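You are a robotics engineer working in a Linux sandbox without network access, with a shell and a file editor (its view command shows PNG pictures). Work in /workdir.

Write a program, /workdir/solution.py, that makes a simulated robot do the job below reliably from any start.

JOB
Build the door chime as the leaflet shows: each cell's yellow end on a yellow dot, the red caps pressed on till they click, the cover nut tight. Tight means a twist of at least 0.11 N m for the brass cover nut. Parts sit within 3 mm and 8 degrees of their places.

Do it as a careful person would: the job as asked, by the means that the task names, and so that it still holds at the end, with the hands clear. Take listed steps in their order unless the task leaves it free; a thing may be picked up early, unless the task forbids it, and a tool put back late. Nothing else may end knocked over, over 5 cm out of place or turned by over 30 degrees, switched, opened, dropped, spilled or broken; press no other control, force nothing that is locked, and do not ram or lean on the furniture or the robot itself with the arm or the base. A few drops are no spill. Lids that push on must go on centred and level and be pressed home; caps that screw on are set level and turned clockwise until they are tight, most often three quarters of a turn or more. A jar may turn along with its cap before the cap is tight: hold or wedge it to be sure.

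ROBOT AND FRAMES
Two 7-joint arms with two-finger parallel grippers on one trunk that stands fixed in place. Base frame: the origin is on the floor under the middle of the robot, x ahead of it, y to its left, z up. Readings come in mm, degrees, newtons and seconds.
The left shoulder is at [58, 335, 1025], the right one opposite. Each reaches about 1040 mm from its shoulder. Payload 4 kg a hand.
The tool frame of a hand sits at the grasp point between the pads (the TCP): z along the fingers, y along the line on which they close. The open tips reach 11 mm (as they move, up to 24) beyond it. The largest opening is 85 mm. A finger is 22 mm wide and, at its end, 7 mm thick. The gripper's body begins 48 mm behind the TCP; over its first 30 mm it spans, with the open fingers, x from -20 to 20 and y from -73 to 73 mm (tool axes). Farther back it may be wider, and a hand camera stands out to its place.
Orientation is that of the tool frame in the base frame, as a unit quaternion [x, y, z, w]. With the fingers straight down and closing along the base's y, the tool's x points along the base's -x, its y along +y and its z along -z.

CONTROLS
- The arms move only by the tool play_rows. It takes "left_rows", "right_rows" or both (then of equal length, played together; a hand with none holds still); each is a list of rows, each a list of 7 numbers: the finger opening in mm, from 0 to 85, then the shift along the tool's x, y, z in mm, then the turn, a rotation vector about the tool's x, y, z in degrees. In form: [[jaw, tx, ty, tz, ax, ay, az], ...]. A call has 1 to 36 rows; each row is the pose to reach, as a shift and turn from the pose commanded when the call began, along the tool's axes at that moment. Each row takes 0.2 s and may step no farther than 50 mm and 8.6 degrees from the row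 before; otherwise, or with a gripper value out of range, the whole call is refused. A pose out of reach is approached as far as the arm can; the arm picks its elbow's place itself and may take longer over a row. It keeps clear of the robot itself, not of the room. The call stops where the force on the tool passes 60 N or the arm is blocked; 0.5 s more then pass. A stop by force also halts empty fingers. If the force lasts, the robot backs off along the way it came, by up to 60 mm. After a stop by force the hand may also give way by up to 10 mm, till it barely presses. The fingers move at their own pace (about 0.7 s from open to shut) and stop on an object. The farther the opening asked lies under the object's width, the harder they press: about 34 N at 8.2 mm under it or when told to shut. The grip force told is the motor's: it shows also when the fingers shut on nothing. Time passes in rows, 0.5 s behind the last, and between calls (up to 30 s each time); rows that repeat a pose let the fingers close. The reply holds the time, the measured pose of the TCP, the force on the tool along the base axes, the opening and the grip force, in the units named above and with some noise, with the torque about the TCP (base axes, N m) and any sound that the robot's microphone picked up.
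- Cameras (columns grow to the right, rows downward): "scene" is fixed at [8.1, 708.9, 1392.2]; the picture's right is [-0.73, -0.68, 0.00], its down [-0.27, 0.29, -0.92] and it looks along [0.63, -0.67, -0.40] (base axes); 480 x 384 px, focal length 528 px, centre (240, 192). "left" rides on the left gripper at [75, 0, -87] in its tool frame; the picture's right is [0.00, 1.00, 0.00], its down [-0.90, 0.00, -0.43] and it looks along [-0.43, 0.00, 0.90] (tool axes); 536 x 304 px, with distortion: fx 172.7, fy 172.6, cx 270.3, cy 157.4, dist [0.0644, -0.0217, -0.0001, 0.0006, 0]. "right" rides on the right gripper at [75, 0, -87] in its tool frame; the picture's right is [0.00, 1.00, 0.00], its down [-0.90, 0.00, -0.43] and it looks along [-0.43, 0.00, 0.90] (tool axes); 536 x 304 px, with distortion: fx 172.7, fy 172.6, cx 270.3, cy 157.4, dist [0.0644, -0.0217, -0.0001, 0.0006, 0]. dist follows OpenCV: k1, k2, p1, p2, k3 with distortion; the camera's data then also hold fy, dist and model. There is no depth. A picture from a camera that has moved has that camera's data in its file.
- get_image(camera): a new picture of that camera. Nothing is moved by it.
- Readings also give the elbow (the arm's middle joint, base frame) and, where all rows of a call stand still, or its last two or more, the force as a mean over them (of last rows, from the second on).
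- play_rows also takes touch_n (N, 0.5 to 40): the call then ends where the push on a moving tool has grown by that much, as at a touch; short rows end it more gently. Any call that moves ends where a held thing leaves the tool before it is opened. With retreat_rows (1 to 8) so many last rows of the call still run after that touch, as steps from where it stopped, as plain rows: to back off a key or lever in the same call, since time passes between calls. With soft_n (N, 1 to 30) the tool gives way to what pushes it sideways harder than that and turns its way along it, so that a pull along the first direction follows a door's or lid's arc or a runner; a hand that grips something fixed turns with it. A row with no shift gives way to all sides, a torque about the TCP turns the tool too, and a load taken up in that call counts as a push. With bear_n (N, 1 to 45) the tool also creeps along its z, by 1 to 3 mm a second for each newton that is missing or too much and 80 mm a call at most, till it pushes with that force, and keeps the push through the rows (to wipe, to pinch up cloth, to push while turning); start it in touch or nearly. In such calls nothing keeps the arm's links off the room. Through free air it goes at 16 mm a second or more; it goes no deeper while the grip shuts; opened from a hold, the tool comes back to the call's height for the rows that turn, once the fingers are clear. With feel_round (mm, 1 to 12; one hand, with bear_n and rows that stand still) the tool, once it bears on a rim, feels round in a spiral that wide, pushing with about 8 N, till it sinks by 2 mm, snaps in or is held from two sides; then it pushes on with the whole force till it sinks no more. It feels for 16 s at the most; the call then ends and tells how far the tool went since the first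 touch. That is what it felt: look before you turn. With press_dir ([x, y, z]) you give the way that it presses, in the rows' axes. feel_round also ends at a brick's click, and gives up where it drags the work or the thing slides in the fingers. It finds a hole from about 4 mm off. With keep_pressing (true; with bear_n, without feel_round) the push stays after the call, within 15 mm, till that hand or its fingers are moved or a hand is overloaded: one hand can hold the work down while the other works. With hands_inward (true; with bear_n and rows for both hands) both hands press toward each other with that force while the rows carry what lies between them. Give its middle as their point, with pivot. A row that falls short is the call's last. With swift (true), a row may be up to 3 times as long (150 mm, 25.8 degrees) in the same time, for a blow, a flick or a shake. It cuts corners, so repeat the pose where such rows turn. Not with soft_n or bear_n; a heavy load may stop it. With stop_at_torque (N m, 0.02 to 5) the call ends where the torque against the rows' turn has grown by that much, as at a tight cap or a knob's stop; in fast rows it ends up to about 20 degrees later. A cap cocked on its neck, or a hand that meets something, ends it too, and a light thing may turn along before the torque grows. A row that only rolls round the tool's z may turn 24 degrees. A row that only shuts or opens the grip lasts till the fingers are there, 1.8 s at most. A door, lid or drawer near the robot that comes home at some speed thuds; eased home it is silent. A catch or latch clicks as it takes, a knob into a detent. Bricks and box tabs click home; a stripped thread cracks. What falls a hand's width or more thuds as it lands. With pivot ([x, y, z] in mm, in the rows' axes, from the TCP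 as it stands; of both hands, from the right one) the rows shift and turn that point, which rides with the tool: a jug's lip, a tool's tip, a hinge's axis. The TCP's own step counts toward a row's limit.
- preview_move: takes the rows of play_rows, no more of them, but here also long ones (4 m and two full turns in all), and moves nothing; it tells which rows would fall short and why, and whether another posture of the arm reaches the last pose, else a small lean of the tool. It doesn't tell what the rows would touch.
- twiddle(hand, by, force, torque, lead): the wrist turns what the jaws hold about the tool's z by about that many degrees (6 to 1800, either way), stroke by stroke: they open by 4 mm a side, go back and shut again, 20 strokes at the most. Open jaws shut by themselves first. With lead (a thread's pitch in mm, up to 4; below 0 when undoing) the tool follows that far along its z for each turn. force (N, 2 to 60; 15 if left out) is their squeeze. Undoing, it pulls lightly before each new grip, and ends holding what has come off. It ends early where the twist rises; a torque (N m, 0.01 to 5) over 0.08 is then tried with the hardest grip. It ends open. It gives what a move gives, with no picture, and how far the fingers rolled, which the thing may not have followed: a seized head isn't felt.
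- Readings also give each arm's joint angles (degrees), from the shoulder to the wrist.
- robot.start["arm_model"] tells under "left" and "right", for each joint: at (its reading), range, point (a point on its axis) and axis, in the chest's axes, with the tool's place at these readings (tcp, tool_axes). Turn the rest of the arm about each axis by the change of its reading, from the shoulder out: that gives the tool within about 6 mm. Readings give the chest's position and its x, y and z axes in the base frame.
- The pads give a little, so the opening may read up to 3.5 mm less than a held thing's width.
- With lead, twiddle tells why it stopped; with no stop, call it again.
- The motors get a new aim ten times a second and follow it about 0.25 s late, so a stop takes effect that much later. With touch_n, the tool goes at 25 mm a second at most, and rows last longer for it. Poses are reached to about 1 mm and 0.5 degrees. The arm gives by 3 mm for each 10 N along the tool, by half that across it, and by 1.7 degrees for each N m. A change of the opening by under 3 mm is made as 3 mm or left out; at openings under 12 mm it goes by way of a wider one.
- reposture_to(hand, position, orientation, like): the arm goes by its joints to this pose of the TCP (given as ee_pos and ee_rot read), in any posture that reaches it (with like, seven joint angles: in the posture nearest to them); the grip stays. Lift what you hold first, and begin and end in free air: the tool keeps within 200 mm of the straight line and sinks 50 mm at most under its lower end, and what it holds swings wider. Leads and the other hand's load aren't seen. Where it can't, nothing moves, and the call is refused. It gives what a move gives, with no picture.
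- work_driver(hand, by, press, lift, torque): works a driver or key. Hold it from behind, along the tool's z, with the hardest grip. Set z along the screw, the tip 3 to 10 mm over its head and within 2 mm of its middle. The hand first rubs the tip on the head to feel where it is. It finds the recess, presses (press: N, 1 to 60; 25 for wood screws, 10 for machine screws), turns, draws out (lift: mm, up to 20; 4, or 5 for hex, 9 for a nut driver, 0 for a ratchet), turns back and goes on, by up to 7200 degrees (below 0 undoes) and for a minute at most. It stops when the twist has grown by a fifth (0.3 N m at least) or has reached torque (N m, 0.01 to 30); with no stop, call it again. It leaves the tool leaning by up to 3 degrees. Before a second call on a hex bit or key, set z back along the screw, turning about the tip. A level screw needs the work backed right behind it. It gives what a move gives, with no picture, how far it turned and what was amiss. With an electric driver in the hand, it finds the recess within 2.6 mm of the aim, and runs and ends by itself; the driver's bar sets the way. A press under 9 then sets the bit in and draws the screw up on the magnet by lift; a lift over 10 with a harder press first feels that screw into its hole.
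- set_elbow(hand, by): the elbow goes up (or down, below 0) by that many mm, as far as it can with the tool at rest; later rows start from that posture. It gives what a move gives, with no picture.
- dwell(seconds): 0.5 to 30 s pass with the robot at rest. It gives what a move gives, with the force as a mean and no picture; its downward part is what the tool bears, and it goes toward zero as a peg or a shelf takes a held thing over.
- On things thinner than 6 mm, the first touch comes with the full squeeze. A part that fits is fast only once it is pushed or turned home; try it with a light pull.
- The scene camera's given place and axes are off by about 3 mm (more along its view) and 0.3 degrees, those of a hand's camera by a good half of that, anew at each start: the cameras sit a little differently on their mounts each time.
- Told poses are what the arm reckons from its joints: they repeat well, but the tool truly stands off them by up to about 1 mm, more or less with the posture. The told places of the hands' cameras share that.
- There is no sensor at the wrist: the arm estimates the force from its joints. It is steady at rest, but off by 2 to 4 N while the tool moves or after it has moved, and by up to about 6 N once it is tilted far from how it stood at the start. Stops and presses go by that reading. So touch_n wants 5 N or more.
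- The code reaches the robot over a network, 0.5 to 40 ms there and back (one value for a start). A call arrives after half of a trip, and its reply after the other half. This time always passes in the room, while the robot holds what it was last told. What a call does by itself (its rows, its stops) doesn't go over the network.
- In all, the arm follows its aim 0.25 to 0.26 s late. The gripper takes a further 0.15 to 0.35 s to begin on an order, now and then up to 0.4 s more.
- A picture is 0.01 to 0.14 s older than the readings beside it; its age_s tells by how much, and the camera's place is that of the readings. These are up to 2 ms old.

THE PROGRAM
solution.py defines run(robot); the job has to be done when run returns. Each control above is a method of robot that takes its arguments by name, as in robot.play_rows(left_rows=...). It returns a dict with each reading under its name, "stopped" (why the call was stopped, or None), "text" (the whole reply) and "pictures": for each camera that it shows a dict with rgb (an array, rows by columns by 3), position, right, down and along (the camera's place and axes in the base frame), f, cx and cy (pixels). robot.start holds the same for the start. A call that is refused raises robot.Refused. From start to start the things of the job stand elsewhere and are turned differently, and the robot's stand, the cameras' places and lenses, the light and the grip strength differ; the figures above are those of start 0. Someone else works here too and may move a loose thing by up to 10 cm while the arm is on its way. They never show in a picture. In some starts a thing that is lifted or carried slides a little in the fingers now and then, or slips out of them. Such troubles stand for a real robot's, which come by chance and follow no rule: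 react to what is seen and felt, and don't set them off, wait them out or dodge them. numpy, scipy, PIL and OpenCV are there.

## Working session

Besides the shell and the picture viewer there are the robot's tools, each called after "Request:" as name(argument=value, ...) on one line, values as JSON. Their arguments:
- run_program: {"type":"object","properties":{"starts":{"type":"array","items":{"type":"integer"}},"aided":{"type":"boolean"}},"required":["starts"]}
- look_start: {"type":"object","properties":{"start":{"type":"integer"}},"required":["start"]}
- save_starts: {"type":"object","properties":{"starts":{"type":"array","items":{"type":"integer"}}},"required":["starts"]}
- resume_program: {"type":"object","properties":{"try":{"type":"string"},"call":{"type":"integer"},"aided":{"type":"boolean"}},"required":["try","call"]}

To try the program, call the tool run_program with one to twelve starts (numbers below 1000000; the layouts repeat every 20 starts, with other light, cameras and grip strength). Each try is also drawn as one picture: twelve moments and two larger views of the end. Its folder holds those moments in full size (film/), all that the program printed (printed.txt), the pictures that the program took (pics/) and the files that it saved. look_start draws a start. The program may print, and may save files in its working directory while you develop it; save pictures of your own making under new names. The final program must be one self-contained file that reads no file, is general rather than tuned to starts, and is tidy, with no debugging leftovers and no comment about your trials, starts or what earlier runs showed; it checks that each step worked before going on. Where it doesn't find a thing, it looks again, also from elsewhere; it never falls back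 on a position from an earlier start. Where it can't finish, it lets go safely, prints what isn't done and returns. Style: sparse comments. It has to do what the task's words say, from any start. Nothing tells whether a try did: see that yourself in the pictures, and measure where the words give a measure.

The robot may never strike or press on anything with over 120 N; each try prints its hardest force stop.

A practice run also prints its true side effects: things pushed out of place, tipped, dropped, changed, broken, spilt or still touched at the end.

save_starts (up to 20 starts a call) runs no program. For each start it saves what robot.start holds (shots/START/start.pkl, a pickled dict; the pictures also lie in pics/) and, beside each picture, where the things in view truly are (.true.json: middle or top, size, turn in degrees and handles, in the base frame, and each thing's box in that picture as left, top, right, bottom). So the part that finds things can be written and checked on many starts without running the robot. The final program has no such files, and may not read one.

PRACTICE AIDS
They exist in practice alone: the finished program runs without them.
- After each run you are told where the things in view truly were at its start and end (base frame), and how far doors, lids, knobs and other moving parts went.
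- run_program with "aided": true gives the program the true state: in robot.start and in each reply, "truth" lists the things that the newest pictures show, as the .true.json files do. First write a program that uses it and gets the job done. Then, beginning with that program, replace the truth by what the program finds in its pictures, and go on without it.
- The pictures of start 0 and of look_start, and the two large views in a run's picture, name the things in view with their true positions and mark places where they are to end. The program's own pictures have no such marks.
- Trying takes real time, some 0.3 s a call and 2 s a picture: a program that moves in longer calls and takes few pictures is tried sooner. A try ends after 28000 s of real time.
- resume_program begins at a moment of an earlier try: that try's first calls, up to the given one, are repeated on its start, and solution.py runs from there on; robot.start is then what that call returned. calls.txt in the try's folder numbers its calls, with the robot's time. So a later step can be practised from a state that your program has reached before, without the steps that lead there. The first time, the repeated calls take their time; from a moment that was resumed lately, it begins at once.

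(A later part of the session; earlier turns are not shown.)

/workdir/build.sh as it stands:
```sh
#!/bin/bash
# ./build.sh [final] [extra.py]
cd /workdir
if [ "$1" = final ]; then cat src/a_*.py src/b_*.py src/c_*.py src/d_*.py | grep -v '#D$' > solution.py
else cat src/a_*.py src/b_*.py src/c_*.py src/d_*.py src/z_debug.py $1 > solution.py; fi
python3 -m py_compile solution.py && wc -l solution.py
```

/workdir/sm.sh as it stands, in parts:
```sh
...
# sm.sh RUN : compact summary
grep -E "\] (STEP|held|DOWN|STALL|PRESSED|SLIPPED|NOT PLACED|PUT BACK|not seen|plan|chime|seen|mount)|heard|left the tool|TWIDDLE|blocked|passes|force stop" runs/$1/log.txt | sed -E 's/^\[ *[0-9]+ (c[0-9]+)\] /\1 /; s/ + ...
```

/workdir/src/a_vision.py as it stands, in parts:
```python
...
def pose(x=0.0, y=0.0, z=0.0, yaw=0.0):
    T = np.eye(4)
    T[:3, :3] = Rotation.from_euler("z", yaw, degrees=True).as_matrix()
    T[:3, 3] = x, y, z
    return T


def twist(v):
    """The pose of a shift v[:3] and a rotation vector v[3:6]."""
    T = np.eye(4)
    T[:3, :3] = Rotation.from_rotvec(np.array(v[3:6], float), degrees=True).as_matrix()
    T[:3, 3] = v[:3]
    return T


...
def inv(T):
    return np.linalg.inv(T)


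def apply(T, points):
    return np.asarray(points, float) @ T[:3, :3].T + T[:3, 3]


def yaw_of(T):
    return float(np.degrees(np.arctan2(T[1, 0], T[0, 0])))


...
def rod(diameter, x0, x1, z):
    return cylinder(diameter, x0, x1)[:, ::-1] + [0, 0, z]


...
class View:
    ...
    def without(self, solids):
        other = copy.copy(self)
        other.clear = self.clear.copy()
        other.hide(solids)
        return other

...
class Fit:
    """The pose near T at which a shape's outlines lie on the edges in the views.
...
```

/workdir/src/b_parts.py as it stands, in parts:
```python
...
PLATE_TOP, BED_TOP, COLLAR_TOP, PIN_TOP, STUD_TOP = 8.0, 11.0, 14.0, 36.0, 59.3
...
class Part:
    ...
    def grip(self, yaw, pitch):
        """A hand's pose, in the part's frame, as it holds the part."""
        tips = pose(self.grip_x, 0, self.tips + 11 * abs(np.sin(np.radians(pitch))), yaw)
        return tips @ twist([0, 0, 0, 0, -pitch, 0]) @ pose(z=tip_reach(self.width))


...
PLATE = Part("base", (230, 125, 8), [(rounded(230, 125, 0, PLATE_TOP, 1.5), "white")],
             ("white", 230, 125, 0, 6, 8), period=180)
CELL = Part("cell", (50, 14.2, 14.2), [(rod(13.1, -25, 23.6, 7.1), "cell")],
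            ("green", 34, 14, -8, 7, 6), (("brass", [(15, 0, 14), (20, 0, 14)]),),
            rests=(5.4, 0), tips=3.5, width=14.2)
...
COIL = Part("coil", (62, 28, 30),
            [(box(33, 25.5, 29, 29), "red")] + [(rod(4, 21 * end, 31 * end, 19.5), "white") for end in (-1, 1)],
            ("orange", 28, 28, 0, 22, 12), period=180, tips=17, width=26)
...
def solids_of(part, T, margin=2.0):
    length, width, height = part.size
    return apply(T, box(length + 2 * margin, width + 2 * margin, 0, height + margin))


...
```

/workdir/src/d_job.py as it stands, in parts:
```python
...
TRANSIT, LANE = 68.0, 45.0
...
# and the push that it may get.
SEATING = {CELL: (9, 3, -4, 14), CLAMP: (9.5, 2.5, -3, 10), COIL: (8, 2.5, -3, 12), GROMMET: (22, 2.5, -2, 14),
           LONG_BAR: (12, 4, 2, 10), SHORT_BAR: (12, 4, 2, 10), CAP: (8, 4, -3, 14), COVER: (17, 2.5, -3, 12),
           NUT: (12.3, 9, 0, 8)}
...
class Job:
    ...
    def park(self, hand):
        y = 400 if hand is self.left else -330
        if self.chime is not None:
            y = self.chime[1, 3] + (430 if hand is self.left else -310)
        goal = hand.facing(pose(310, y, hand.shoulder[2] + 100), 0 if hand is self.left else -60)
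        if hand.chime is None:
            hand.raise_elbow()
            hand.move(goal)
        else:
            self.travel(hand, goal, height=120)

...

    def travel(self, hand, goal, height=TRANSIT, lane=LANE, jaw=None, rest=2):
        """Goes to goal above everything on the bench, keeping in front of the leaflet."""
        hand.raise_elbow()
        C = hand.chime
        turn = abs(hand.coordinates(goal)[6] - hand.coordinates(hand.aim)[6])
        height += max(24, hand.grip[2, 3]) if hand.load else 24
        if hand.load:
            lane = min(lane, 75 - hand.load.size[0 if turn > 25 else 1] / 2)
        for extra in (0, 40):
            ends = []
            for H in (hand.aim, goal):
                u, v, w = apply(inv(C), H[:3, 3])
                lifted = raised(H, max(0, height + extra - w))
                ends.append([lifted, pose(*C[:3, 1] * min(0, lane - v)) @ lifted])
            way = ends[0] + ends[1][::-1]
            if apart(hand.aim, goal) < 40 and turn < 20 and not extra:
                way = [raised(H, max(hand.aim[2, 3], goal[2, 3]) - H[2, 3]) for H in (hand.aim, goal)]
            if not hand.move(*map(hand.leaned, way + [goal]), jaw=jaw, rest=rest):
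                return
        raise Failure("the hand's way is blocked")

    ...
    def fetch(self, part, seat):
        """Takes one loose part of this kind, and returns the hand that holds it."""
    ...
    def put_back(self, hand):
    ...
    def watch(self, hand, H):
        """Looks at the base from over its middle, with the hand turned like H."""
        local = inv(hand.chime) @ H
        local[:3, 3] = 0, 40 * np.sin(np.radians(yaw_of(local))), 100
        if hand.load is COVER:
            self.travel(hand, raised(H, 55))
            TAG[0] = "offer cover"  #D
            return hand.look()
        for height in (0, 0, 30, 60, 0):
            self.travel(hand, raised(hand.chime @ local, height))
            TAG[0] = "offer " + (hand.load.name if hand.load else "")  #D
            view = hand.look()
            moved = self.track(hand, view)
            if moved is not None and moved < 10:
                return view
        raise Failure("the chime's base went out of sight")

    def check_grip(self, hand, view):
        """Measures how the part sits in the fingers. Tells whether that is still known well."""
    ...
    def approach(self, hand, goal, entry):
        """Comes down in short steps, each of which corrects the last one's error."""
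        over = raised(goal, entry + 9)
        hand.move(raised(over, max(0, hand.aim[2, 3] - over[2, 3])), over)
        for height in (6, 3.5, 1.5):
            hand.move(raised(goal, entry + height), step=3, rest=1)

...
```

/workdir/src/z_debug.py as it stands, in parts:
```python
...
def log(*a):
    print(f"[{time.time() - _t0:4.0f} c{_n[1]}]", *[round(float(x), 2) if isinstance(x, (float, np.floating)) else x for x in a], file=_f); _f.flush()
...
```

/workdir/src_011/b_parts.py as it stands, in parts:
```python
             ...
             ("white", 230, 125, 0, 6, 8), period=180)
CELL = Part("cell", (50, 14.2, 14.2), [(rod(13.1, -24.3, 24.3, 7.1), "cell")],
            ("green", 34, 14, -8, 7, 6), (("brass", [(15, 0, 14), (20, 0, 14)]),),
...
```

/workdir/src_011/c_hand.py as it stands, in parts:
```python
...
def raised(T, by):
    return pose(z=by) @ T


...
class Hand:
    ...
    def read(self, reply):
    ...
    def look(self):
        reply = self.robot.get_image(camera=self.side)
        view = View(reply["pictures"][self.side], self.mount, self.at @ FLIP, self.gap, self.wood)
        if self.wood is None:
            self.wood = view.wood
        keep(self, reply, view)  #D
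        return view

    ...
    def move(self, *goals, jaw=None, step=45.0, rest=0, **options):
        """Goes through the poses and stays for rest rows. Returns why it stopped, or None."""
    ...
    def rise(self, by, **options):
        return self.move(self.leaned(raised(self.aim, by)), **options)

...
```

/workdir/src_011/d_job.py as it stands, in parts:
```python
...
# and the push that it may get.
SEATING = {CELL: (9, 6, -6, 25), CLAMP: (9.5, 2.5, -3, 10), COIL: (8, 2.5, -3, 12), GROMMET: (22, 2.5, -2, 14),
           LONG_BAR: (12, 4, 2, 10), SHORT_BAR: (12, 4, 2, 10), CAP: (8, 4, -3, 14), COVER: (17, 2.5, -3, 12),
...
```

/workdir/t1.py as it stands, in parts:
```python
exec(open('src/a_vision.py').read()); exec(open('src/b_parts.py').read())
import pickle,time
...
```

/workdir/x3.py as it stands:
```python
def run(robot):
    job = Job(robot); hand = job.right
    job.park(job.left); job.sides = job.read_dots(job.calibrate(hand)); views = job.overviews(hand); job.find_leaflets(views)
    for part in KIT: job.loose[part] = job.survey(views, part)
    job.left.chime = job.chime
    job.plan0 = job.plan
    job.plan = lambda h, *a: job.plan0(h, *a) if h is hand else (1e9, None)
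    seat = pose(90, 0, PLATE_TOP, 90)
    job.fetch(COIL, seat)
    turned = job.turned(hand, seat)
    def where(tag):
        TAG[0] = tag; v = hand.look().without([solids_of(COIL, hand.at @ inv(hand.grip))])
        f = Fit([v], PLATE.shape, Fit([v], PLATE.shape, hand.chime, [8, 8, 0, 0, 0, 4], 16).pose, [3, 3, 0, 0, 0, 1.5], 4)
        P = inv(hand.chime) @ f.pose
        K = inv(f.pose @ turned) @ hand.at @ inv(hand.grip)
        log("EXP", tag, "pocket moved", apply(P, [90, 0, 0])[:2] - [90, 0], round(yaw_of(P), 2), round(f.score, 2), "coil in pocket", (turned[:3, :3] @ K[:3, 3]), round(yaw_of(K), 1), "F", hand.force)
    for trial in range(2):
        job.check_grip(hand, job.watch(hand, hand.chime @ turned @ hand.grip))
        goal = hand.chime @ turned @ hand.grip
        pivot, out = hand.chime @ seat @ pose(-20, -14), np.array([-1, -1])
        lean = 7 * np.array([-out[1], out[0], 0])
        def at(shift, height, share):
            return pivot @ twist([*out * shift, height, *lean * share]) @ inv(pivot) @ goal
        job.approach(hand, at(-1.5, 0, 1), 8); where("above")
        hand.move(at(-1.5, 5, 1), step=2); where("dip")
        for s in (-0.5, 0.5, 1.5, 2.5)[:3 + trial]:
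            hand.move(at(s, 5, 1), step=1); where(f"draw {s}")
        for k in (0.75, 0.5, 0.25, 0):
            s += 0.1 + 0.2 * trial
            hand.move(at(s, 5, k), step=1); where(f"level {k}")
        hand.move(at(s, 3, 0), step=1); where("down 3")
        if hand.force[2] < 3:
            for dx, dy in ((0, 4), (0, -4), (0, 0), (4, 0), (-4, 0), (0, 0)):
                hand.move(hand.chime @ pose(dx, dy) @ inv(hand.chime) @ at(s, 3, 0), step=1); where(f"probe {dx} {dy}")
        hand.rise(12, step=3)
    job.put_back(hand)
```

```bash
cd /workdir && for s in 11 9; do grep -E "EXP|\] held" runs/014_start$s/log.txt | sed -E 's/^\[ *[0-9]+ (c[0-9]+)\] //; s/ +/ /g; s/pocket moved/P/; s/coil in pocket/K/; s/EXP //'; done
```

```text
held [ 0.2 0.04 -0. -0. -0. 0. ] 0.43 31 [0.12 0.2 0. 0. 0. 0. ] True
above P [ 5.53 -15.71] -3.67 0.9 K [-7.76 16.07 13.37] 3.3 F [-0.4 0.1 -0.2]
dip P [ 5.7 -15.51] -3.66 0.9 K [-8.22 16.05 9.27] 3.3 F [-0.2 -0.2 0.9]
draw -0.5 P [ 5.59 -15.61] -3.66 0.9 K [-7.58 15.67 9.38] 3.3 F [1. 0.7 0.6]
draw 0.5 P [ 5.38 -15.3 ] -3.65 0.9 K [-5.58 14.09 8.77] 3.1 F [-0.6 0. 0.8]
draw 1.5 P [ 5.86 -15.72] -3.71 0.9 K [-4.73 13.86 9.28] 3.3 F [-0.4 1.4 -0.7]
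level 0.75 P [ 5.64 -15.43] -3.69 0.91 K [-4.51 13.7 8.45] 3.5 F [-1.4 -1.4 1.1]
level 0.5 P [ 5.48 -15.78] -3.68 0.91 K [-4.54 13.66 8.24] 3.5 F [-1.2 -2.7 2.8]
level 0.25 P [ 5.53 -15.73] -3.7 0.93 K [-4.67 13.2 8.03] 3.6 F [-3.7 -2.1 5.6]
level 0 P [ 5.81 -15.69] -3.69 0.93 K [-5.1 13.58 8.1 ] 3.4 F [-4. -0.9 9.5]
down 3 P [ 5.86 -15.79] -3.7 0.92 K [-5.15 13.85 8.1 ] 3.5 F [-4.1 -0.9 12.5]
held [ 0.39 0.05 0. -0. 0. -0. ] 0.41 30 [0.14 0.21 0. 0. 0. 0. ] True
above P [ 4.38 -13.45] -3.19 0.91 K [-6.42 14.2 13.53] 2.6 F [-2.1 0.5 -0.1]
dip P [ 4.57 -13.34] -3.19 0.9 K [-6.42 13.82 9.05] 3.1 F [-0.8 0.7 0.4]
draw -0.5 P [ 4.3 -13.52] -3.18 0.9 K [-5.32 13.39 9.03] 2.6 F [-1.5 1.1 -0.2]
draw 0.5 P [ 4.35 -13.49] -3.16 0.89 K [-3.7 12.86 9.53] 2.6 F [-0.1 0.5 -0.1]
draw 1.5 P [ 4.56 -13.5 ] -3.15 0.88 K [-3.84 12.11 9.2 ] 2.9 F [-0.1 0.4 -0.9]
draw 2.5 P [ 4.4 -13.36] -3.17 0.87 K [-2.71 10.09 8.81] 3.0 F [-0.9 0.2 -1.4]
level 0.75 P [ 4.3 -13.73] -3.21 0.88 K [-1.77 10.58 8.38] 3.2 F [-1.7 -1.2 -0.1]
level 0.5 P [ 4.43 -13.58] -3.24 0.91 K [-1.49 10.22 7.81] 3.3 F [-2.7 0.5 3.5]
level 0.25 P [ 4.36 -13.65] -3.24 0.93 K [-1.43 10.47 7.82] 2.9 F [-1.2 -0.8 4.5]
level 0 P [ 4.41 -13.84] -3.22 0.92 K [-1.28 10.44 7.7 ] 3.4 F [-3.6 -1.1 9.2]
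down 3 P [ 4.29 -13.79] -3.22 0.92 K [-1.59 10.3 7. ] 2.9 F [-6. -2.5 14.5]
held [ 0.74 0.11 -0. -0. 0. 0. ] 0.48 34 [0.11 0.26 0. 0. 0. 0. ] True
above P [ 3.83 -5.72] -1.38 0.77 K [-4.63 6.93 13.34] 0.6 F [ 2.6 -1.3 -1.4]
dip P [ 3.52 -5.25] -1.06 0.76 K [-5.21 6.79 9.66] 0.6 F [ 1.5 -1.3 -2. ]
draw -0.5 P [ 3.78 -6.69] -1.65 0.82 K [-4.66 7.08 9.37] 1.2 F [ 1.3 -0.6 -1.1]
draw 0.5 P [ 3.81 -6.36] -1.63 0.69 K [-3.13 5.52 9.06] 1.2 F [ 0.7 -0.1 -0.8]
draw 1.5 P [ 3.28 -5.25] -1.5 0.68 K [-1.28 3.22 9.2 ] 1.1 F [ 1. -1.1 -0.1]
level 0.75 P [ 3.41 -6.42] -1.58 0.83 K [-1.86 4.55 8.12] 1.3 F [ 1.1 -1.3 -0.3]
level 0.5 P [ 3.73 -6.5 ] -1.44 0.77 K [-2.06 5.37 7.44] 1.2 F [ 2.8 -2.1 0.7]
level 0.25 P [ 3.22 -6.41] -1.44 0.88 K [-1.12 4.45 7.57] 1.3 F [ 0.5 -1.7 3.3]
level 0 P [ 3.55 -6.56] -1.5 0.92 K [-0.74 4.37 7.7 ] 2.1 F [-2.1 -3.8 8.4]
down 3 P [ 3.5 -6.48] -1.47 0.91 K [-0.62 4.49 7.7 ] 1.4 F [-5.4 -6.1 18.7]
held [ 0.16 0.1 0. -0. 0. 0. ] 0.45 33 [0.13 0.26 0. 0. 0. 0. ] True
above P [ 1.86 -5.88] -1.4 0.84 K [-3.31 6.79 13.58] 1.1 F [ 1.2 -1.5 -0.6]
dip P [ 1.95 -5.33] -1.24 0.75 K [-3.29 6.97 9.17] 0.5 F [ 0.1 -0.4 -0.8]
draw -0.5 P [ 1.76 -5.16] -1.43 0.72 K [-2.09 5.62 8.87] 1.1 F [ 0.6 -1. -0.9]
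draw 0.5 P [ 1.9 -5.36] -1.48 0.79 K [-1.26 4.57 9.47] 1.2 F [ 0.6 -1.4 -1.3]
draw 1.5 P [ 1.99 -4.31] -1.21 0.68 K [-0.47 2.66 9.37] 0.9 F [ 0.4 -1.3 -1.5]
draw 2.5 P [ 1.71 -3.96] -1.22 0.77 K [0.6 1.48 9.07] 0.5 F [ 0.5 -0.5 -1.5]
level 0.75 P [ 2.1 -5.45] -1.31 0.77 K [0.53 2.19 8.54] 1.0 F [ 1.1 -0.1 1.7]
level 0.5 P [ 2.36 -5.33] -1.4 0.81 K [0.54 2.02 7.05] 1.1 F [1. 0. 0.3]
level 0.25 P [ 2.81 -5.64] -1.3 0.86 K [0.99 2.55 7.48] 1.4 F [ 0.4 -1.2 3. ]
level 0 P [ 2.58 -5.29] -1.29 0.88 K [1.23 2.31 7.41] 1.3 F [-0.3 -2.8 7.1]
down 3 P [ 2.81 -5.68] -1.32 0.91 K [0.98 2.93 7.41] 1.2 F [ 0.6 -1.7 11.6]
```

```bash
cd /workdir && cat > ed.py <<'E'
def sub(f,a,b):
    s=open(f).read(); assert s.count(a)==1,(f,a,s.count(a)); open(f,'w').write(s.replace(a,b))
def between(f,a,b,new):
    s=open(f).read(); i=s.index(a); j=s.index(b,i); open(f,'w').write(s[:i]+new+s[j:])
A,B,C,D='src/a_vision.py','src/b_parts.py','src/c_hand.py','src/d_job.py'
E
python3 - <<'E'
from ed import *
sub(D,'0, 40 * np.sin(np.radians(yaw_of(local))), 100','0, 40 * np.sin(np.radians(yaw_of(local))), max(100, self.cruise(hand))')
sub(D,'''        height += max(24, hand.grip[2, 3]) if hand.load else 24
''','''        height = self.cruise(hand) + above
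''')
sub(D,'def travel(self, hand, goal, height=TRANSIT,','''def cruise(self, hand):
        """The TCP's height over the bench at which fingers and load pass over everything."""
        return TRANSIT + (max(24, hand.grip[2, 3]) if hand.load else 24)

    def travel(self, hand, goal, above=0,''')
sub(D,'self.travel(hand, goal, height=120)','self.travel(hand, goal, above=50)')
sub(D,'CELL: (9, 3, -4, 14)','CELL: (9, 6, -6, 25)')
sub(B,'rod(13.1, -25, 23.6, 7.1)','rod(13.1, -24.3, 24.3, 7.1)')
s=open('x3.py').read()
s=s[:s.index('    seat = pose(90')]+'''    def where(tag):
        TAG[0] = tag; v = hand.look().without([solids_of(part, hand.at @ inv(hand.grip))])
        f = Fit([v], PLATE.shape, Fit([v], PLATE.shape, hand.chime, [5, 5, 0, 0, 0, 2], 9).pose, [3, 3, 0, 0, 0, 1.5], 4)
        P = inv(hand.chime) @ f.pose
        K = inv(f.pose @ turned) @ hand.at @ inv(hand.grip)
        log("EXP", tag, "pocket moved", apply(P, seat[:3, 3])[:2] - seat[:2, 3], round(yaw_of(P), 2), round(f.score, 2), "coil in pocket", (turned[:3, :3] @ apply(K, [0, 0, 0])), round(yaw_of(K), 1), "F", hand.force)
    for part, seat, corner in ((COIL, pose(90, 0, PLATE_TOP, 90), (-20, -14)), (CELL, pose(-16, 0, BED_TOP, 90), (-25, 0))):
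        job.fetch(part, seat)
        turned = job.turned(hand, seat)
        job.check_grip(hand, job.watch(hand, hand.chime @ turned @ hand.grip))
        goal = hand.chime @ turned @ hand.grip
        pivot, out = hand.chime @ seat @ pose(*corner), np.sign(corner)
        lean = 7 * np.array([-out[1], out[0], 0]); e = SEATING[part][0]
        def at(shift, height, share):
            return pivot @ twist([*out * shift, height, *lean * share]) @ inv(pivot) @ goal
        job.approach(hand, at(-2, 0, 1), e); where("above")
        hand.move(at(-2, e - 3, 1), step=2); where("dip")
        for s in (-0.5, 1, 2.5):
            hand.move(at(s, e - 3, 1), step=1); where(f"draw {s}")
        for k in (0.5, 0):
            s += 0.25
            hand.move(at(s, e - 3, k), step=1); where(f"level {k}")
        h = 3 if part is COIL else 4.2
        hand.move(at(s + .3, h, 0), step=1); where("down")
        if hand.force[2] < 3:
            for dx, dy in ((0, 4), (0, -2), (0, 2), (4, 0), (-3, 0), (0, 0))[:6 if part is COIL else 3]:
                hand.move(hand.chime @ pose(dx, dy) @ inv(hand.chime) @ at(s, h, 0), step=1); where(f"probe {dx} {dy}")
        hand.rise(12, step=3)
        job.put_back(hand)
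'''
open('x3.py','w').write(s)
E
./build.sh x3.py
```

```text
1234 solution.py
```

Request:
run_program(starts=[9,11])

```text
start 9: the program ran to its end; ended at 122 s after 107 calls; force stops 0; side effects: none; picture: runs/015_start9/film.png
truly, at the start (base frame, mm): rubber grommet middle [413.0, 91.0, 910.0], turned 77.0 degrees; green chime cell middle [471.0, 156.0, 917.0], turned -86.0 degrees; rubber grommet middle [379.0, 84.0, 910.0], turned -112.0 degrees; green chime cell middle [475.0, 111.0, 917.0], turned -86.0 degrees; rubber grommet middle [333.0, -93.0, 910.0], turned 102.0 degrees; green chime cell middle [478.0, 66.0, 917.0], turned -86.0 degrees; rubber grommet middle [415.0, 29.0, 910.0], turned 12.0 degrees; green chime cell middle [481.0, 22.0, 917.0], turned -86.0 degrees; long tone bar middle [443.0, -389.0, 919.0], turned -92.0 degrees; short tone bar middle [392.0, -387.0, 919.0], turned -92.0 degrees; blue cell clamp middle [344.0, -386.0, 921.0], turned -92.0 degrees; striker coil middle [506.0, -311.0, 920.0], turned 74.0 degrees; brown chime cover middle [637.0, -378.0, 930.0], turned -91.0 degrees; red push cap middle [398.0, 240.0, 911.0], turned 3.0 degrees; red push cap middle [310.0, 13.0, 911.0], turned 106.0 degrees; red push cap middle [368.0, 177.0, 911.0], turned -160.0 degrees
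truly, at the end (base frame, mm): rubber grommet middle [413.0, 91.0, 910.0], turned 77.0 degrees; green chime cell middle [471.0, 157.0, 917.0], turned -85.0 degrees; rubber grommet middle [379.0, 84.0, 910.0], turned -112.0 degrees; green chime cell middle [474.0, 112.0, 917.0], turned -85.0 degrees; rubber grommet middle [333.0, -93.0, 910.0], turned 102.0 degrees; green chime cell middle [477.0, 67.0, 917.0], turned -85.0 degrees; rubber grommet middle [415.0, 29.0, 910.0], turned 12.0 degrees; green chime cell middle [483.0, 16.0, 929.0], turned -88.0 degrees; long tone bar middle [443.0, -389.0, 919.0], turned -92.0 degrees; short tone bar middle [392.0, -387.0, 919.0], turned -92.0 degrees; blue cell clamp middle [344.0, -386.0, 921.0], turned -92.0 degrees; striker coil middle [505.0, -311.0, 920.0], turned 73.0 degrees; brown chime cover middle [637.0, -378.0, 930.0], turned -91.0 degrees; red push cap middle [398.0, 240.0, 911.0], turned 3.0 degrees; red push cap middle [310.0, 13.0, 911.0], turned 106.0 degrees; red push cap middle [368.0, 177.0, 911.0], turned -160.0 degrees

start 11: the program ran to its end; ended at 120 s after 97 calls; force stops 0; side effects: none; picture: runs/015_start11/film.png
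truly, at the start (base frame, mm): rubber grommet middle [451.0, 228.0, 910.0], turned 153.0 degrees; green chime cell middle [521.0, 253.0, 917.0], turned -89.0 degrees; rubber grommet middle [467.0, 68.0, 910.0], turned -175.0 degrees; green chime cell middle [522.0, 208.0, 917.0], turned -89.0 degrees; rubber grommet middle [432.0, 148.0, 910.0], turned -123.0 degrees; green chime cell middle [523.0, 163.0, 917.0], turned -89.0 degrees; rubber grommet middle [396.0, 115.0, 910.0], turned -51.0 degrees; green chime cell middle [524.0, 118.0, 917.0], turned -89.0 degrees; long tone bar middle [487.0, -347.0, 919.0], turned -95.0 degrees; short tone bar middle [437.0, -342.0, 919.0], turned -95.0 degrees; blue cell clamp middle [389.0, -338.0, 921.0], turned -95.0 degrees; striker coil middle [570.0, -272.0, 920.0], turned -123.0 degrees; brown chime cover middle [684.0, -337.0, 930.0], turned -89.0 degrees; red push cap middle [423.0, 64.0, 911.0], turned 159.0 degrees; red push cap middle [372.0, 271.0, 911.0], turned -27.0 degrees; red push cap middle [357.0, 22.0, 911.0], turned -86.0 degrees
truly, at the end (base frame, mm): rubber grommet middle [451.0, 228.0, 910.0], turned 153.0 degrees; green chime cell middle [521.0, 253.0, 917.0], turned -89.0 degrees; rubber grommet middle [467.0, 66.0, 910.0], turned -177.0 degrees; green chime cell middle [522.0, 208.0, 917.0], turned -89.0 degrees; rubber grommet middle [432.0, 148.0, 910.0], turned -123.0 degrees; green chime cell middle [523.0, 163.0, 917.0], turned -89.0 degrees; rubber grommet middle [396.0, 115.0, 910.0], turned -51.0 degrees; green chime cell middle [524.0, 118.0, 917.0], turned -89.0 degrees; long tone bar middle [487.0, -347.0, 919.0], turned -95.0 degrees; short tone bar middle [437.0, -342.0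, 919.0], turned -95.0 degrees; blue cell clamp middle [389.0, -338.0, 921.0], turned -95.0 degrees; striker coil middle [570.0, -273.0, 920.0], turned -122.0 degrees; brown chime cover middle [684.0, -337.0, 930.0], turned -89.0 degrees; red push cap middle [423.0, 64.0, 911.0], turned 159.0 degrees; red push cap middle [372.0, 271.0, 911.0], turned -27.0 degrees; red push cap middle [357.0, 22.0, 911.0], turned -86.0 degrees
```

```bash
cd /workdir && for s in 11 9; do grep -E "EXP|\] held" runs/015_start$s/log.txt | sed -E 's/^\[ *[0-9]+ (c[0-9]+)\] //; s/ +/ /g; s/pocket moved/P/; s/coil in pocket/K/; s/EXP //'; done
```

```text
held [ 0.26 -0.06 -0. 0. -0. 0. ] 0.41 30 [0.12 0.25 0. 0. 0. 0. ] True
above P [0.11 1.16] 0.13 0.8 K [-1.56 0.03 13.4 ] -0.6 F [-0.9 0.7 0.9]
dip P [0.03 0.82] -0.07 0.81 K [-2.38 0.25 9.1 ] -0.4 F [-0.4 0.4 0.7]
draw -0.5 P [-0.08 1.01] -0.07 0.83 K [-0.52 -0.39 9.25] -0.3 F [-0.1 0.8 -0.5]
draw 1 P [1.03 1.02] 0.1 0.73 K [-0.03 -2.55 9.43] -0.5 F [-1. 0.8 -0.4]
draw 2.5 P [0.64 0.9 ] 0.09 0.8 K [ 0.86 -2.7 9.62] -0.6 F [0. 3.4 2.2]
level 0.5 P [1.42 0.39] -0.01 0.9 K [ 1.45 -3.32 8.51] -0.4 F [-1.2 2.6 3.4]
level 0 P [ 1.91 -0.34] -0.27 0.82 K [ 0.99 -2.34 6.7 ] 0.2 F [-0.4 1.9 7.1]
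down P [ 1.74 -0.44] -0.28 0.93 K [ 0.66 -1.89 6.1 ] 0.1 F [-0.8 2.6 10.8]
held [ 1.16 0.01 0. -0. -0. -0. ] 1.0 33 [0.15 0.11 0. 0. 0. 0. ] True
above P [0.45 0.27] -0.21 0.83 K [-0.61 1.2 14.04] 0.2 F [ 0. -0.8 2.1]
dip P [0.48 0.38] 0.22 0.84 K [-0.44 1.2 9.04] -0.2 F [-0.3 -0.4 1.2]
draw -0.5 P [0.58 0.58] -0.05 0.84 K [-0.03 -0.1 8.84] 0.1 F [0.3 1. 0.7]
draw 1 P [0.52 0.53] -0.1 0.82 K [-0.76 -0.9 9.05] 0.1 F [ 0.8 -0.5 0.9]
draw 2.5 P [ 0.29 -1.71] 0.2 0.73 K [-0.42 -0.86 9.25] -0.2 F [ 1.5 -1.4 1.6]
level 0.5 P [ 0.59 -3.12] 0.17 0.83 K [-0.62 -0.25 7.21] -0.0 F [-2.1 0.2 0.3]
level 0 P [ 0.31 -2.84] 0.3 0.87 K [ 0.13 -0.02 6.3 ] -0.4 F [-0.9 0. 1.1]
down P [ 0.35 -2.81] 0.33 0.88 K [-0.64 -0.05 5.4 ] -0.4 F [-0.5 -1.4 2.5]
probe 0 4 P [ 0.07 -2.4 ] 0.39 0.88 K [-0.47 0.93 4.8 ] -0.5 F [-4.7 -1.7 2.9]
probe 0 -2 P [ 0.23 -2.63] 0.25 0.86 K [-0.16 -0.17 4.41] -0.3 F [ 2.3 -0.5 3.6]
probe 0 2 P [ 0.03 -2.48] 0.22 0.86 K [-0. -0.43 4.3 ] -0.2 F [-2.5 -0.5 4. ]
held [ 0.1 -0.12 -0. 0. -0. 0. ] 0.47 34 [0.12 0.24 0. 0. 0. 0. ] True
above P [0.07 1.67] 0.14 0.8 K [-1.41 -0.18 13.98] -0.3 F [ 2.4 -1.4 -1. ]
dip P [-0.09 1.56] 0.25 0.82 K [-2.3 0.18 9.18] -0.8 F [-0.5 -0.9 -0.1]
draw -0.5 P [-0.09 1.67] 0.11 0.66 K [ 0.2 -1.23 9.58] -0.7 F [-0.5 -0.9 -0.6]
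draw 1 P [-0.02 1.42] 0.02 0.61 K [ 1.13 -2.68 9.18] -0.6 F [ 0.7 -1.4 -1.1]
draw 2.5 P [ 1.69 -0.14] -0.02 0.62 K [ 0.53 -2.43 8.83] -0.4 F [ 1.1 0.3 -0.8]
level 0.5 P [ 2.13 -0.7 ] -0.17 0.88 K [ 1.17 -2.23 6.44] 0.2 F [ 1.4 -0.9 -0.6]
level 0 P [ 2.59 -1.72] -0.43 0.89 K [ 0.34 -1.91 4.9 ] 0.4 F [ 1.6 -1.4 -0.3]
down P [ 2.75 -2.29] -0.48 0.87 K [ 0.79 -1.31 3. ] 0.5 F [ 1.2 -1. -0.3]
probe 0 4 P [2.66 2.11] 0.58 0.9 K [ 0.27 -0.94 3. ] -0.6 F [ 0.5 -1.7 -1. ]
probe 0 -2 P [ 2.43 -3.56] -0.86 0.83 K [ 0.33 -1.66 2.8 ] 0.9 F [ 1.5 -1.9 -0.6]
probe 0 2 P [ 2.39 -0.17] -0.11 0.84 K [ 0.56 -0.74 3.1 ] 0.1 F [-0.3 -1.2 -0.6]
probe 4 0 P [ 6.04 -1.22] -0.08 0.9 K [ 0.83 -1.5 2.9 ] 0.1 F [ 1.8 0.5 -0.3]
probe -3 0 P [-0.3 -1.55] -0.14 0.92 K [ 0.13 -1.78 2.7 ] 0.1 F [ 0.6 -1.4 0.1]
probe 0 0 P [ 2.44 -1.44] -0.02 0.92 K [ 0.81 -0.98 3.4 ] 0.0 F [ 1.5 0.4 -0.7]
held [ 0.82 0.4 0. -0. 0. -0. ] 0.69 27 [0.21 0.13 0. 0. 0. 0. ] True
above P [0.24 0.44] -0.01 0.74 K [-0.08 1.47 13.61] 0.1 F [ 1.7 -1.3 0. ]
dip P [0.3 0.14] -0.0 0.87 K [-0.28 1.3 9.36] 0.1 F [ 1.6 -1.6 -0.2]
draw -0.5 P [0.4 1.49] -0.09 0.78 K [-0.64 -0.93 9.32] -0.3 F [ 1.7 -1.8 -0.9]
draw 1 P [0.36 0.85] -0.39 0.68 K [-0.78 -1.29 9.32] 0.4 F [ 1.4 -1.3 -0.9]
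draw 2.5 P [ 0.31 -0.52] 0.19 0.85 K [-0.04 -2.22 9.32] -0.1 F [ 2.7 -1.6 -0.7]
level 0.5 P [ 0.49 -1.59] 0.06 0.73 K [-1.02 -1.14 6.52] 0.2 F [ 1.7 -0.8 -0.6]
level 0 P [ 0.44 -2.61] 0.28 0.86 K [-0.67 -0.78 5.8 ] -0.5 F [-0.8 -0.8 -0.1]
down P [ 0.46 -2.53] 0.28 0.85 K [-0.69 -0.7 5.6 ] -0.5 F [-0.4 -0.8 1.1]
probe 0 4 P [ 0.18 -2.79] 0.34 0.87 K [-0.34 1.25 5.2 ] -0.4 F [-3.2 0.2 2.9]
probe 0 -2 P [ 0.13 -2.47] 0.33 0.87 K [-0.25 1.01 5.01] -0.5 F [3.2 0.9 3.2]
probe 0 2 P [-0.04 -2.45] 0.24 0.86 K [0.02 0.88 5. ] 0.0 F [3. 0.7 3.5]
```

```bash
cd /workdir && python3 - <<'E'
s=open('x3.py').read()
s=s[:s.index('    def where(')]+'''    part, seat = COIL, pose(90, 0, PLATE_TOP, 90)
    job.fetch(part, seat)
    turned = job.turned(hand, seat)
    for off in ((0, 0), (1.2, 0), (0, 1.2), (-1.2, 0), (0, -1.2), (1, 1), (-1, -1), (0, 0)):
        job.check_grip(hand, job.watch(hand, hand.chime @ turned @ hand.grip))
        goal = hand.chime @ pose(*off) @ turned @ hand.grip
        def rep(tag): log("EXP", tag, off, hand.chime[:3, :3].T @ (hand.at[:3, 3] - goal[:3, 3]), hand.force)
        job.approach(hand, goal, 8)
        hand.move(raised(goal, 5.5), step=2); rep("lowered")
        ks = np.arange(1, 25)
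        r = np.interp(ks, [0, 3, 8, 20, 24], [0, .9, 1.2, 2, 0]); a = ks * np.pi / 4
        hand.aim = raised(goal, 5.5)
        hand.move(*[pose(x, y, 5.5) @ goal @ pose(yaw=w) for x, y, w in zip(r * np.cos(a), r * np.sin(a), 0.5 * r * np.sin(2.5 * a))]); rep("wiggled")
        hand.move(raised(goal, -3), step=2, touch_n=8); rep("down")
        hand.move(raised(goal, 13), step=3)
    job.put_back(hand)
'''
open('x4.py','w').write(s)
E
./build.sh x4.py
```

```text
1221 solution.py
```

Request:
run_program(starts=[9,11,7])

```text
start 9: the program ran to its end; ended at 192 s after 117 calls; force stops 0; side effects: none; picture: runs/016_start9/film.png
truly, at the start (base frame, mm): rubber grommet middle [413.0, 91.0, 910.0], turned 77.0 degrees; green chime cell middle [471.0, 156.0, 917.0], turned -86.0 degrees; rubber grommet middle [379.0, 84.0, 910.0], turned -112.0 degrees; green chime cell middle [475.0, 111.0, 917.0], turned -86.0 degrees; rubber grommet middle [333.0, -93.0, 910.0], turned 102.0 degrees; green chime cell middle [478.0, 66.0, 917.0], turned -86.0 degrees; rubber grommet middle [415.0, 29.0, 910.0], turned 12.0 degrees; green chime cell middle [481.0, 22.0, 917.0], turned -86.0 degrees; long tone bar middle [443.0, -389.0, 919.0], turned -92.0 degrees; short tone bar middle [392.0, -387.0, 919.0], turned -92.0 degrees; blue cell clamp middle [344.0, -386.0, 921.0], turned -92.0 degrees; striker coil middle [506.0, -311.0, 920.0], turned 74.0 degrees; brown chime cover middle [637.0, -378.0, 930.0], turned -91.0 degrees; red push cap middle [398.0, 240.0, 911.0], turned 3.0 degrees; red push cap middle [310.0, 13.0, 911.0], turned 106.0 degrees; red push cap middle [368.0, 177.0, 911.0], turned -160.0 degrees
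truly, at the end (base frame, mm): rubber grommet middle [413.0, 91.0, 910.0], turned 77.0 degrees; green chime cell middle [471.0, 156.0, 917.0], turned -86.0 degrees; rubber grommet middle [379.0, 84.0, 910.0], turned -112.0 degrees; green chime cell middle [475.0, 111.0, 917.0], turned -86.0 degrees; rubber grommet middle [333.0, -93.0, 910.0], turned 102.0 degrees; green chime cell middle [478.0, 66.0, 917.0], turned -86.0 degrees; rubber grommet middle [415.0, 29.0, 910.0], turned 12.0 degrees; green chime cell middle [481.0, 22.0, 917.0], turned -86.0 degrees; long tone bar middle [443.0, -389.0, 919.0], turned -92.0 degrees; short tone bar middle [392.0, -387.0, 919.0], turned -92.0 degrees; blue cell clamp middle [344.0, -386.0, 921.0], turned -92.0 degrees; striker coil middle [524.0, -264.0, 920.0], turned 73.0 degrees; brown chime cover middle [637.0, -378.0, 930.0], turned -91.0 degrees; red push cap middle [398.0, 240.0, 911.0], turned 3.0 degrees; red push cap middle [310.0, 13.0, 911.0], turned 106.0 degrees; red push cap middle [368.0, 177.0, 911.0], turned -160.0 degrees

start 11: the program ran to its end; ended at 194 s after 117 calls; force stops 0; side effects: none; picture: runs/016_start11/film.png
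truly, at the start (base frame, mm): rubber grommet middle [451.0, 228.0, 910.0], turned 153.0 degrees; green chime cell middle [521.0, 253.0, 917.0], turned -89.0 degrees; rubber grommet middle [467.0, 68.0, 910.0], turned -175.0 degrees; green chime cell middle [522.0, 208.0, 917.0], turned -89.0 degrees; rubber grommet middle [432.0, 148.0, 910.0], turned -123.0 degrees; green chime cell middle [523.0, 163.0, 917.0], turned -89.0 degrees; rubber grommet middle [396.0, 115.0, 910.0], turned -51.0 degrees; green chime cell middle [524.0, 118.0, 917.0], turned -89.0 degrees; long tone bar middle [487.0, -347.0, 919.0], turned -95.0 degrees; short tone bar middle [437.0, -342.0, 919.0], turned -95.0 degrees; blue cell clamp middle [389.0, -338.0, 921.0], turned -95.0 degrees; striker coil middle [570.0, -272.0, 920.0], turned -123.0 degrees; brown chime cover middle [684.0, -337.0, 930.0], turned -89.0 degrees; red push cap middle [423.0, 64.0, 911.0], turned 159.0 degrees; red push cap middle [372.0, 271.0, 911.0], turned -27.0 degrees; red push cap middle [357.0, 22.0, 911.0], turned -86.0 degrees
truly, at the end (base frame, mm): rubber grommet middle [451.0, 228.0, 910.0], turned 153.0 degrees; green chime cell middle [521.0, 253.0, 917.0], turned -89.0 degrees; rubber grommet middle [467.0, 68.0, 910.0], turned -175.0 degrees; green chime cell middle [522.0, 208.0, 917.0], turned -89.0 degrees; rubber grommet middle [432.0, 148.0, 910.0], turned -123.0 degrees; green chime cell middle [523.0, 163.0, 917.0], turned -89.0 degrees; rubber grommet middle [396.0, 115.0, 910.0], turned -51.0 degrees; green chime cell middle [524.0, 118.0, 917.0], turned -89.0 degrees; long tone bar middle [487.0, -347.0, 919.0], turned -95.0 degrees; short tone bar middle [437.0, -342.0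, 919.0], turned -95.0 degrees; blue cell clamp middle [389.0, -338.0, 921.0], turned -95.0 degrees; striker coil middle [570.0, -273.0, 920.0], turned -123.0 degrees; brown chime cover middle [684.0, -337.0, 930.0], turned -89.0 degrees; red push cap middle [423.0, 64.0, 911.0], turned 159.0 degrees; red push cap middle [372.0, 271.0, 911.0], turned -27.0 degrees; red push cap middle [357.0, 22.0, 911.0], turned -86.0 degrees

start 7: the program ran to its end; ended at 200 s after 123 calls; force stops 0; side effects: none; picture: runs/016_start7/film.png
truly, at the start (base frame, mm): rubber grommet middle [680.0, 399.0, 910.0], turned 91.0 degrees; green chime cell middle [576.0, 318.0, 917.0], turned -90.0 degrees; rubber grommet middle [609.0, 371.0, 910.0], turned 14.0 degrees; green chime cell middle [576.0, 273.0, 917.0], turned -90.0 degrees; rubber grommet middle [428.0, 1.0, 910.0], turned 174.0 degrees; green chime cell middle [576.0, 228.0, 917.0], turned -90.0 degrees; rubber grommet middle [527.0, 368.0, 910.0], turned -160.0 degrees; green chime cell middle [576.0, 183.0, 917.0], turned -90.0 degrees; long tone bar middle [543.0, -215.0, 919.0], turned -96.0 degrees; short tone bar middle [492.0, -210.0, 919.0], turned -96.0 degrees; blue cell clamp middle [444.0, -205.0, 921.0], turned -96.0 degrees; striker coil middle [600.0, -275.0, 920.0], turned -5.0 degrees; brown chime cover middle [733.0, -225.0, 930.0], turned -90.0 degrees; red push cap middle [507.0, 245.0, 911.0], turned 133.0 degrees; red push cap middle [437.0, 285.0, 911.0], turned 131.0 degrees; red push cap middle [620.0, 429.0, 911.0], turned 155.0 degrees
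truly, at the end (base frame, mm): rubber grommet middle [680.0, 399.0, 910.0], turned 91.0 degrees; green chime cell middle [576.0, 318.0, 917.0], turned -90.0 degrees; rubber grommet middle [609.0, 371.0, 910.0], turned 14.0 degrees; green chime cell middle [576.0, 273.0, 917.0], turned -90.0 degrees; rubber grommet middle [428.0, 1.0, 910.0], turned 174.0 degrees; green chime cell middle [576.0, 228.0, 917.0], turned -90.0 degrees; rubber grommet middle [527.0, 368.0, 910.0], turned -160.0 degrees; green chime cell middle [576.0, 183.0, 917.0], turned -90.0 degrees; long tone bar middle [543.0, -215.0, 919.0], turned -96.0 degrees; short tone bar middle [492.0, -210.0, 919.0], turned -96.0 degrees; blue cell clamp middle [444.0, -205.0, 921.0], turned -96.0 degrees; striker coil middle [601.0, -275.0, 920.0], turned -4.0 degrees; brown chime cover middle [733.0, -225.0, 930.0], turned -90.0 degrees; red push cap middle [507.0, 245.0, 911.0], turned 133.0 degrees; red push cap middle [437.0, 285.0, 911.0], turned 131.0 degrees; red push cap middle [620.0, 429.0, 911.0], turned 155.0 degrees
```

```bash
cd /workdir && for s in 11 9 7; do grep -E "EXP|\] chime" runs/016_start$s/log.txt | sed -E 's/^\[ *[0-9]+ (c[0-9]+)\] //; s/ +/ /g; s/EXP //; s/(chime [^]]*\]).*/\1/; s/(wiggled|down) \([^)]*\)/\1/' | paste - - - -; done
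```

```text
chime [-0.18 -0.16 -0.03]	lowered (0, 0) [ 0.76 -0.09 5.7 ] [-1.2 0.1 0.5]	wiggled [ 0.86 -0.09 5.7 ] [-3.1 -0.2 -0.4]	down [ 0.46 0.01 -0.2 ] [-2.1 0.4 2.6]
chime [0.45 0.29 0.18]	lowered (1.2, 0) [-0.3 0.03 6.2 ] [-0.2 0. 2.2]	wiggled [ 0. -0.27 6. ] [0.3 1.2 0.6]	down [-0.5 -0.67 0.1 ] [-0.4 -1.3 2.2]
chime [0.98 0.29 0.1 ]	lowered (0, 1.2) [-0.9 -0.44 5.9 ] [ 0.1 -0.8 3.4]	wiggled [ 0.3 -0.85 5.7 ] [-5.4 -0.3 2.8]	down [-0.1 -0.65 5.9 ] [-4.4 1. 1. ]
chime [-0.07 0.29 -0.2 ]	lowered (-1.2, 0) [0.16 0.18 5.7 ] [-2. 0.8 0.5]	wiggled [0.26 0.08 5.7 ] [-1.8 -1.1 -1.8]	down [ 0.16 0.28 -0.1 ] [-2.7 -0.5 5.5]
chime [-0.96 0.22 0.09]	lowered (0, -1.2) [-0.47 0.12 6. ] [-0.4 0.4 0.1]	wiggled [ 0.03 -0.28 5.8 ] [-1.8 -0.6 -0.3]	down [-0.17 -0.28 0.1 ] [-2.8 0.8 2.3]
chime [-0.4 -0.66 -0.26]	lowered (1, 1) [ 0.05 -0.03 6.2 ] [-1.5 0.7 2.5]	wiggled [ 0.05 -0.33 5.9 ] [-0.2 -0.2 -1.1]	down [ 0.15 -0.33 -0.4 ] [-2.8 -0.1 5.3]
chime [0.75 1.13 0.29]	lowered (-1, -1) [-0.09 -0.03 6.3 ] [ 0.5 -0.5 0.6]	wiggled [ 0.71 -0.53 5.7 ] [-1.1 0.4 0.3]	down [ 0.11 0.17 -0.3 ] [-1.3 0.1 4.2]
chime [-1.27 -0.67 -0.18]	lowered (0, 0) [0.42 0.4 4.8 ] [-0.9 -0.1 1.7]	wiggled [0.62 0.2 5.6 ] [-0.3 0.9 -1.2]	down [ 0.12 -0. -0.5 ] [-2.2 -0.8 1.3]
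chime [ 0.36 -0.3 0.03]	lowered (0, 0) [ 0.02 -0.47 6.4 ] [ 1.7 -1.8 1.1]	wiggled [0.02 0.43 5.2 ] [ 1.2 -3. -0.4]	down [-0.08 0.23 0.2 ] [ 0.5 -2.8 1.9]
chime [-0.1 0.73 0.3 ]	lowered (1.2, 0) [ 0.31 -0.24 6.9 ] [-0.7 -1.4 3.4]	wiggled [-0.69 0.16 6.3 ] [ 1.5 -0.7 1.7]	down [-0.99 -0.14 5.9 ] [ 1.1 -0.7 0.3]
chime [-0.31 1.02 0.23]	lowered (0, 1.2) [-0.06 -0.84 6.9 ] [-1.3 -2. 2.9]	wiggled [ 0.34 -0.14 5.2 ] [ 1. -1.4 0.2]	down [-0.56 -0.04 0.2 ] [ 0.7 -2.2 1.2]
chime [-0.02 1.19 0.3 ]	lowered (-1.2, 0) [ 0.22 -0.08 6.5 ] [ 0. -2.2 2.7]	wiggled [-0.09 -0.27 6.2 ] [1.3 0.6 1.3]	down [-0.08 0.03 0.4 ] [ 0.6 -0.1 1.8]
chime [-1.33 0.59 0.2 ]	lowered (0, -1.2) [-0.13 -0.57 5.4 ] [ 1.8 -1.5 0.4]	wiggled [ 0.77 -0.38 5.8 ] [ 2.1 -0.9 -0.1]	down [-0.13 -0.37 0.2 ] [ 0.5 -2.9 0.5]
chime [ 0.2 -0.57 -0.26]	lowered (1, 1) [-0.26 -0.45 6.7 ] [ 0. -0.6 4.3]	wiggled [-0.75 0.15 5.9 ] [ 0.3 -0.4 1.8]	down [ 0.05 -0.36 0.1 ] [ 0.4 -1.8 1.2]
chime [1.09 1.6 0.21]	lowered (-1, -1) [0.27 0.65 6.3 ] [ 1.2 -2.3 0.3]	wiggled [0.06 0.16 6.3 ] [ 1.6 -0.9 0.6]	down [-0.24 -0.04 -0. ] [ 1.8 -1.9 0. ]
chime [-1.72 0.14 -0.01]	lowered (0, 0) [0.33 0.16 6.6 ] [-0.2 -0.7 2.7]	wiggled [ 0.13 -0.04 5.8 ] [-1.2 -1.4 0.3]	down [ 0.22 -0.24 5.7 ] [ 0.3 -1.6 -0.5]
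chime [-0.35 -0.18 0.02]	lowered (0, 0) [0.23 0.28 6. ] [-0.6 0.1 1.1]	wiggled [ 0.23 -0.32 5.3 ] [-2. -0.1 -1.3]	down [-0.07 -0.22 -0.1 ] [1.3 0.7 3.1]
chime [-0.89 0.57 0.14]	lowered (1.2, 0) [-0.15 -0.12 6.3 ] [0.3 1.1 1. ]	wiggled [0.26 0.58 5.4 ] [-0.1 2.3 -1.3]	down [ 0.16 0.38 -0.1 ] [-1. 1.2 4.2]
chime [0. 0.74 0.3 ]	lowered (0, 1.2) [ 0.11 -0.04 6.9 ] [ 0. 1.3 -1.8]	wiggled [0.51 0.15 5.9 ] [-1.5 -0.7 -1. ]	down [-0.2 -0.34 -0.3 ] [-1.2 0.7 2.3]
chime [-0.98 0.95 0.3 ]	lowered (-1.2, 0) [ 0.22 -0.41 5.9 ] [ 1.2 -1.6 1.9]	wiggled [-0.77 -0.3 4.8 ] [-1.3 0.2 -2.9]	down [-0.67 -0.3 -0.2 ] [-0.8 0. 2.8]
chime [-2.47 0.47 0.17]	lowered (0, -1.2) [ 0.39 -0.19 5.6 ] [-1.3 0.1 -1.9]	wiggled [-0.21 -0.08 5.4 ] [ 0.6 -0.6 -2.5]	down [-0.2 0.42 -0.2 ] [-1.6 0.1 1.6]
chime [-1.12 -0.18 -0.06]	lowered (1, 1) [ 0.4 -0.58 5.9 ] [ 0.8 0.9 -2.2]	wiggled [ 0.11 -0.17 5.8 ] [-1.2 0.3 -2.1]	down [ 0.2 -0.67 -0.4 ] [-0.7 0.3 1.7]
chime [-0.49 0.94 0.28]	lowered (-1, -1) [-0.26 -0.13 6. ] [ 1.9 -1.9 0.1]	wiggled [-0.35 0.38 5.3 ] [ 0.4 2.2 -1.9]	down [-0.55 0.28 -0.4 ] [1.3 2. 1.9]
chime [-2.09 -0.64 -0.15]	lowered (0, 0) [ 0.85 -0.37 5.5 ] [-2.1 1.5 -1.5]	wiggled [ 0.85 -0.07 5.7 ] [ 1.1 0.9 -2.2]	down [ 0.55 -0.06 -0.3 ] [-0.5 1.9 -0.4]
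```

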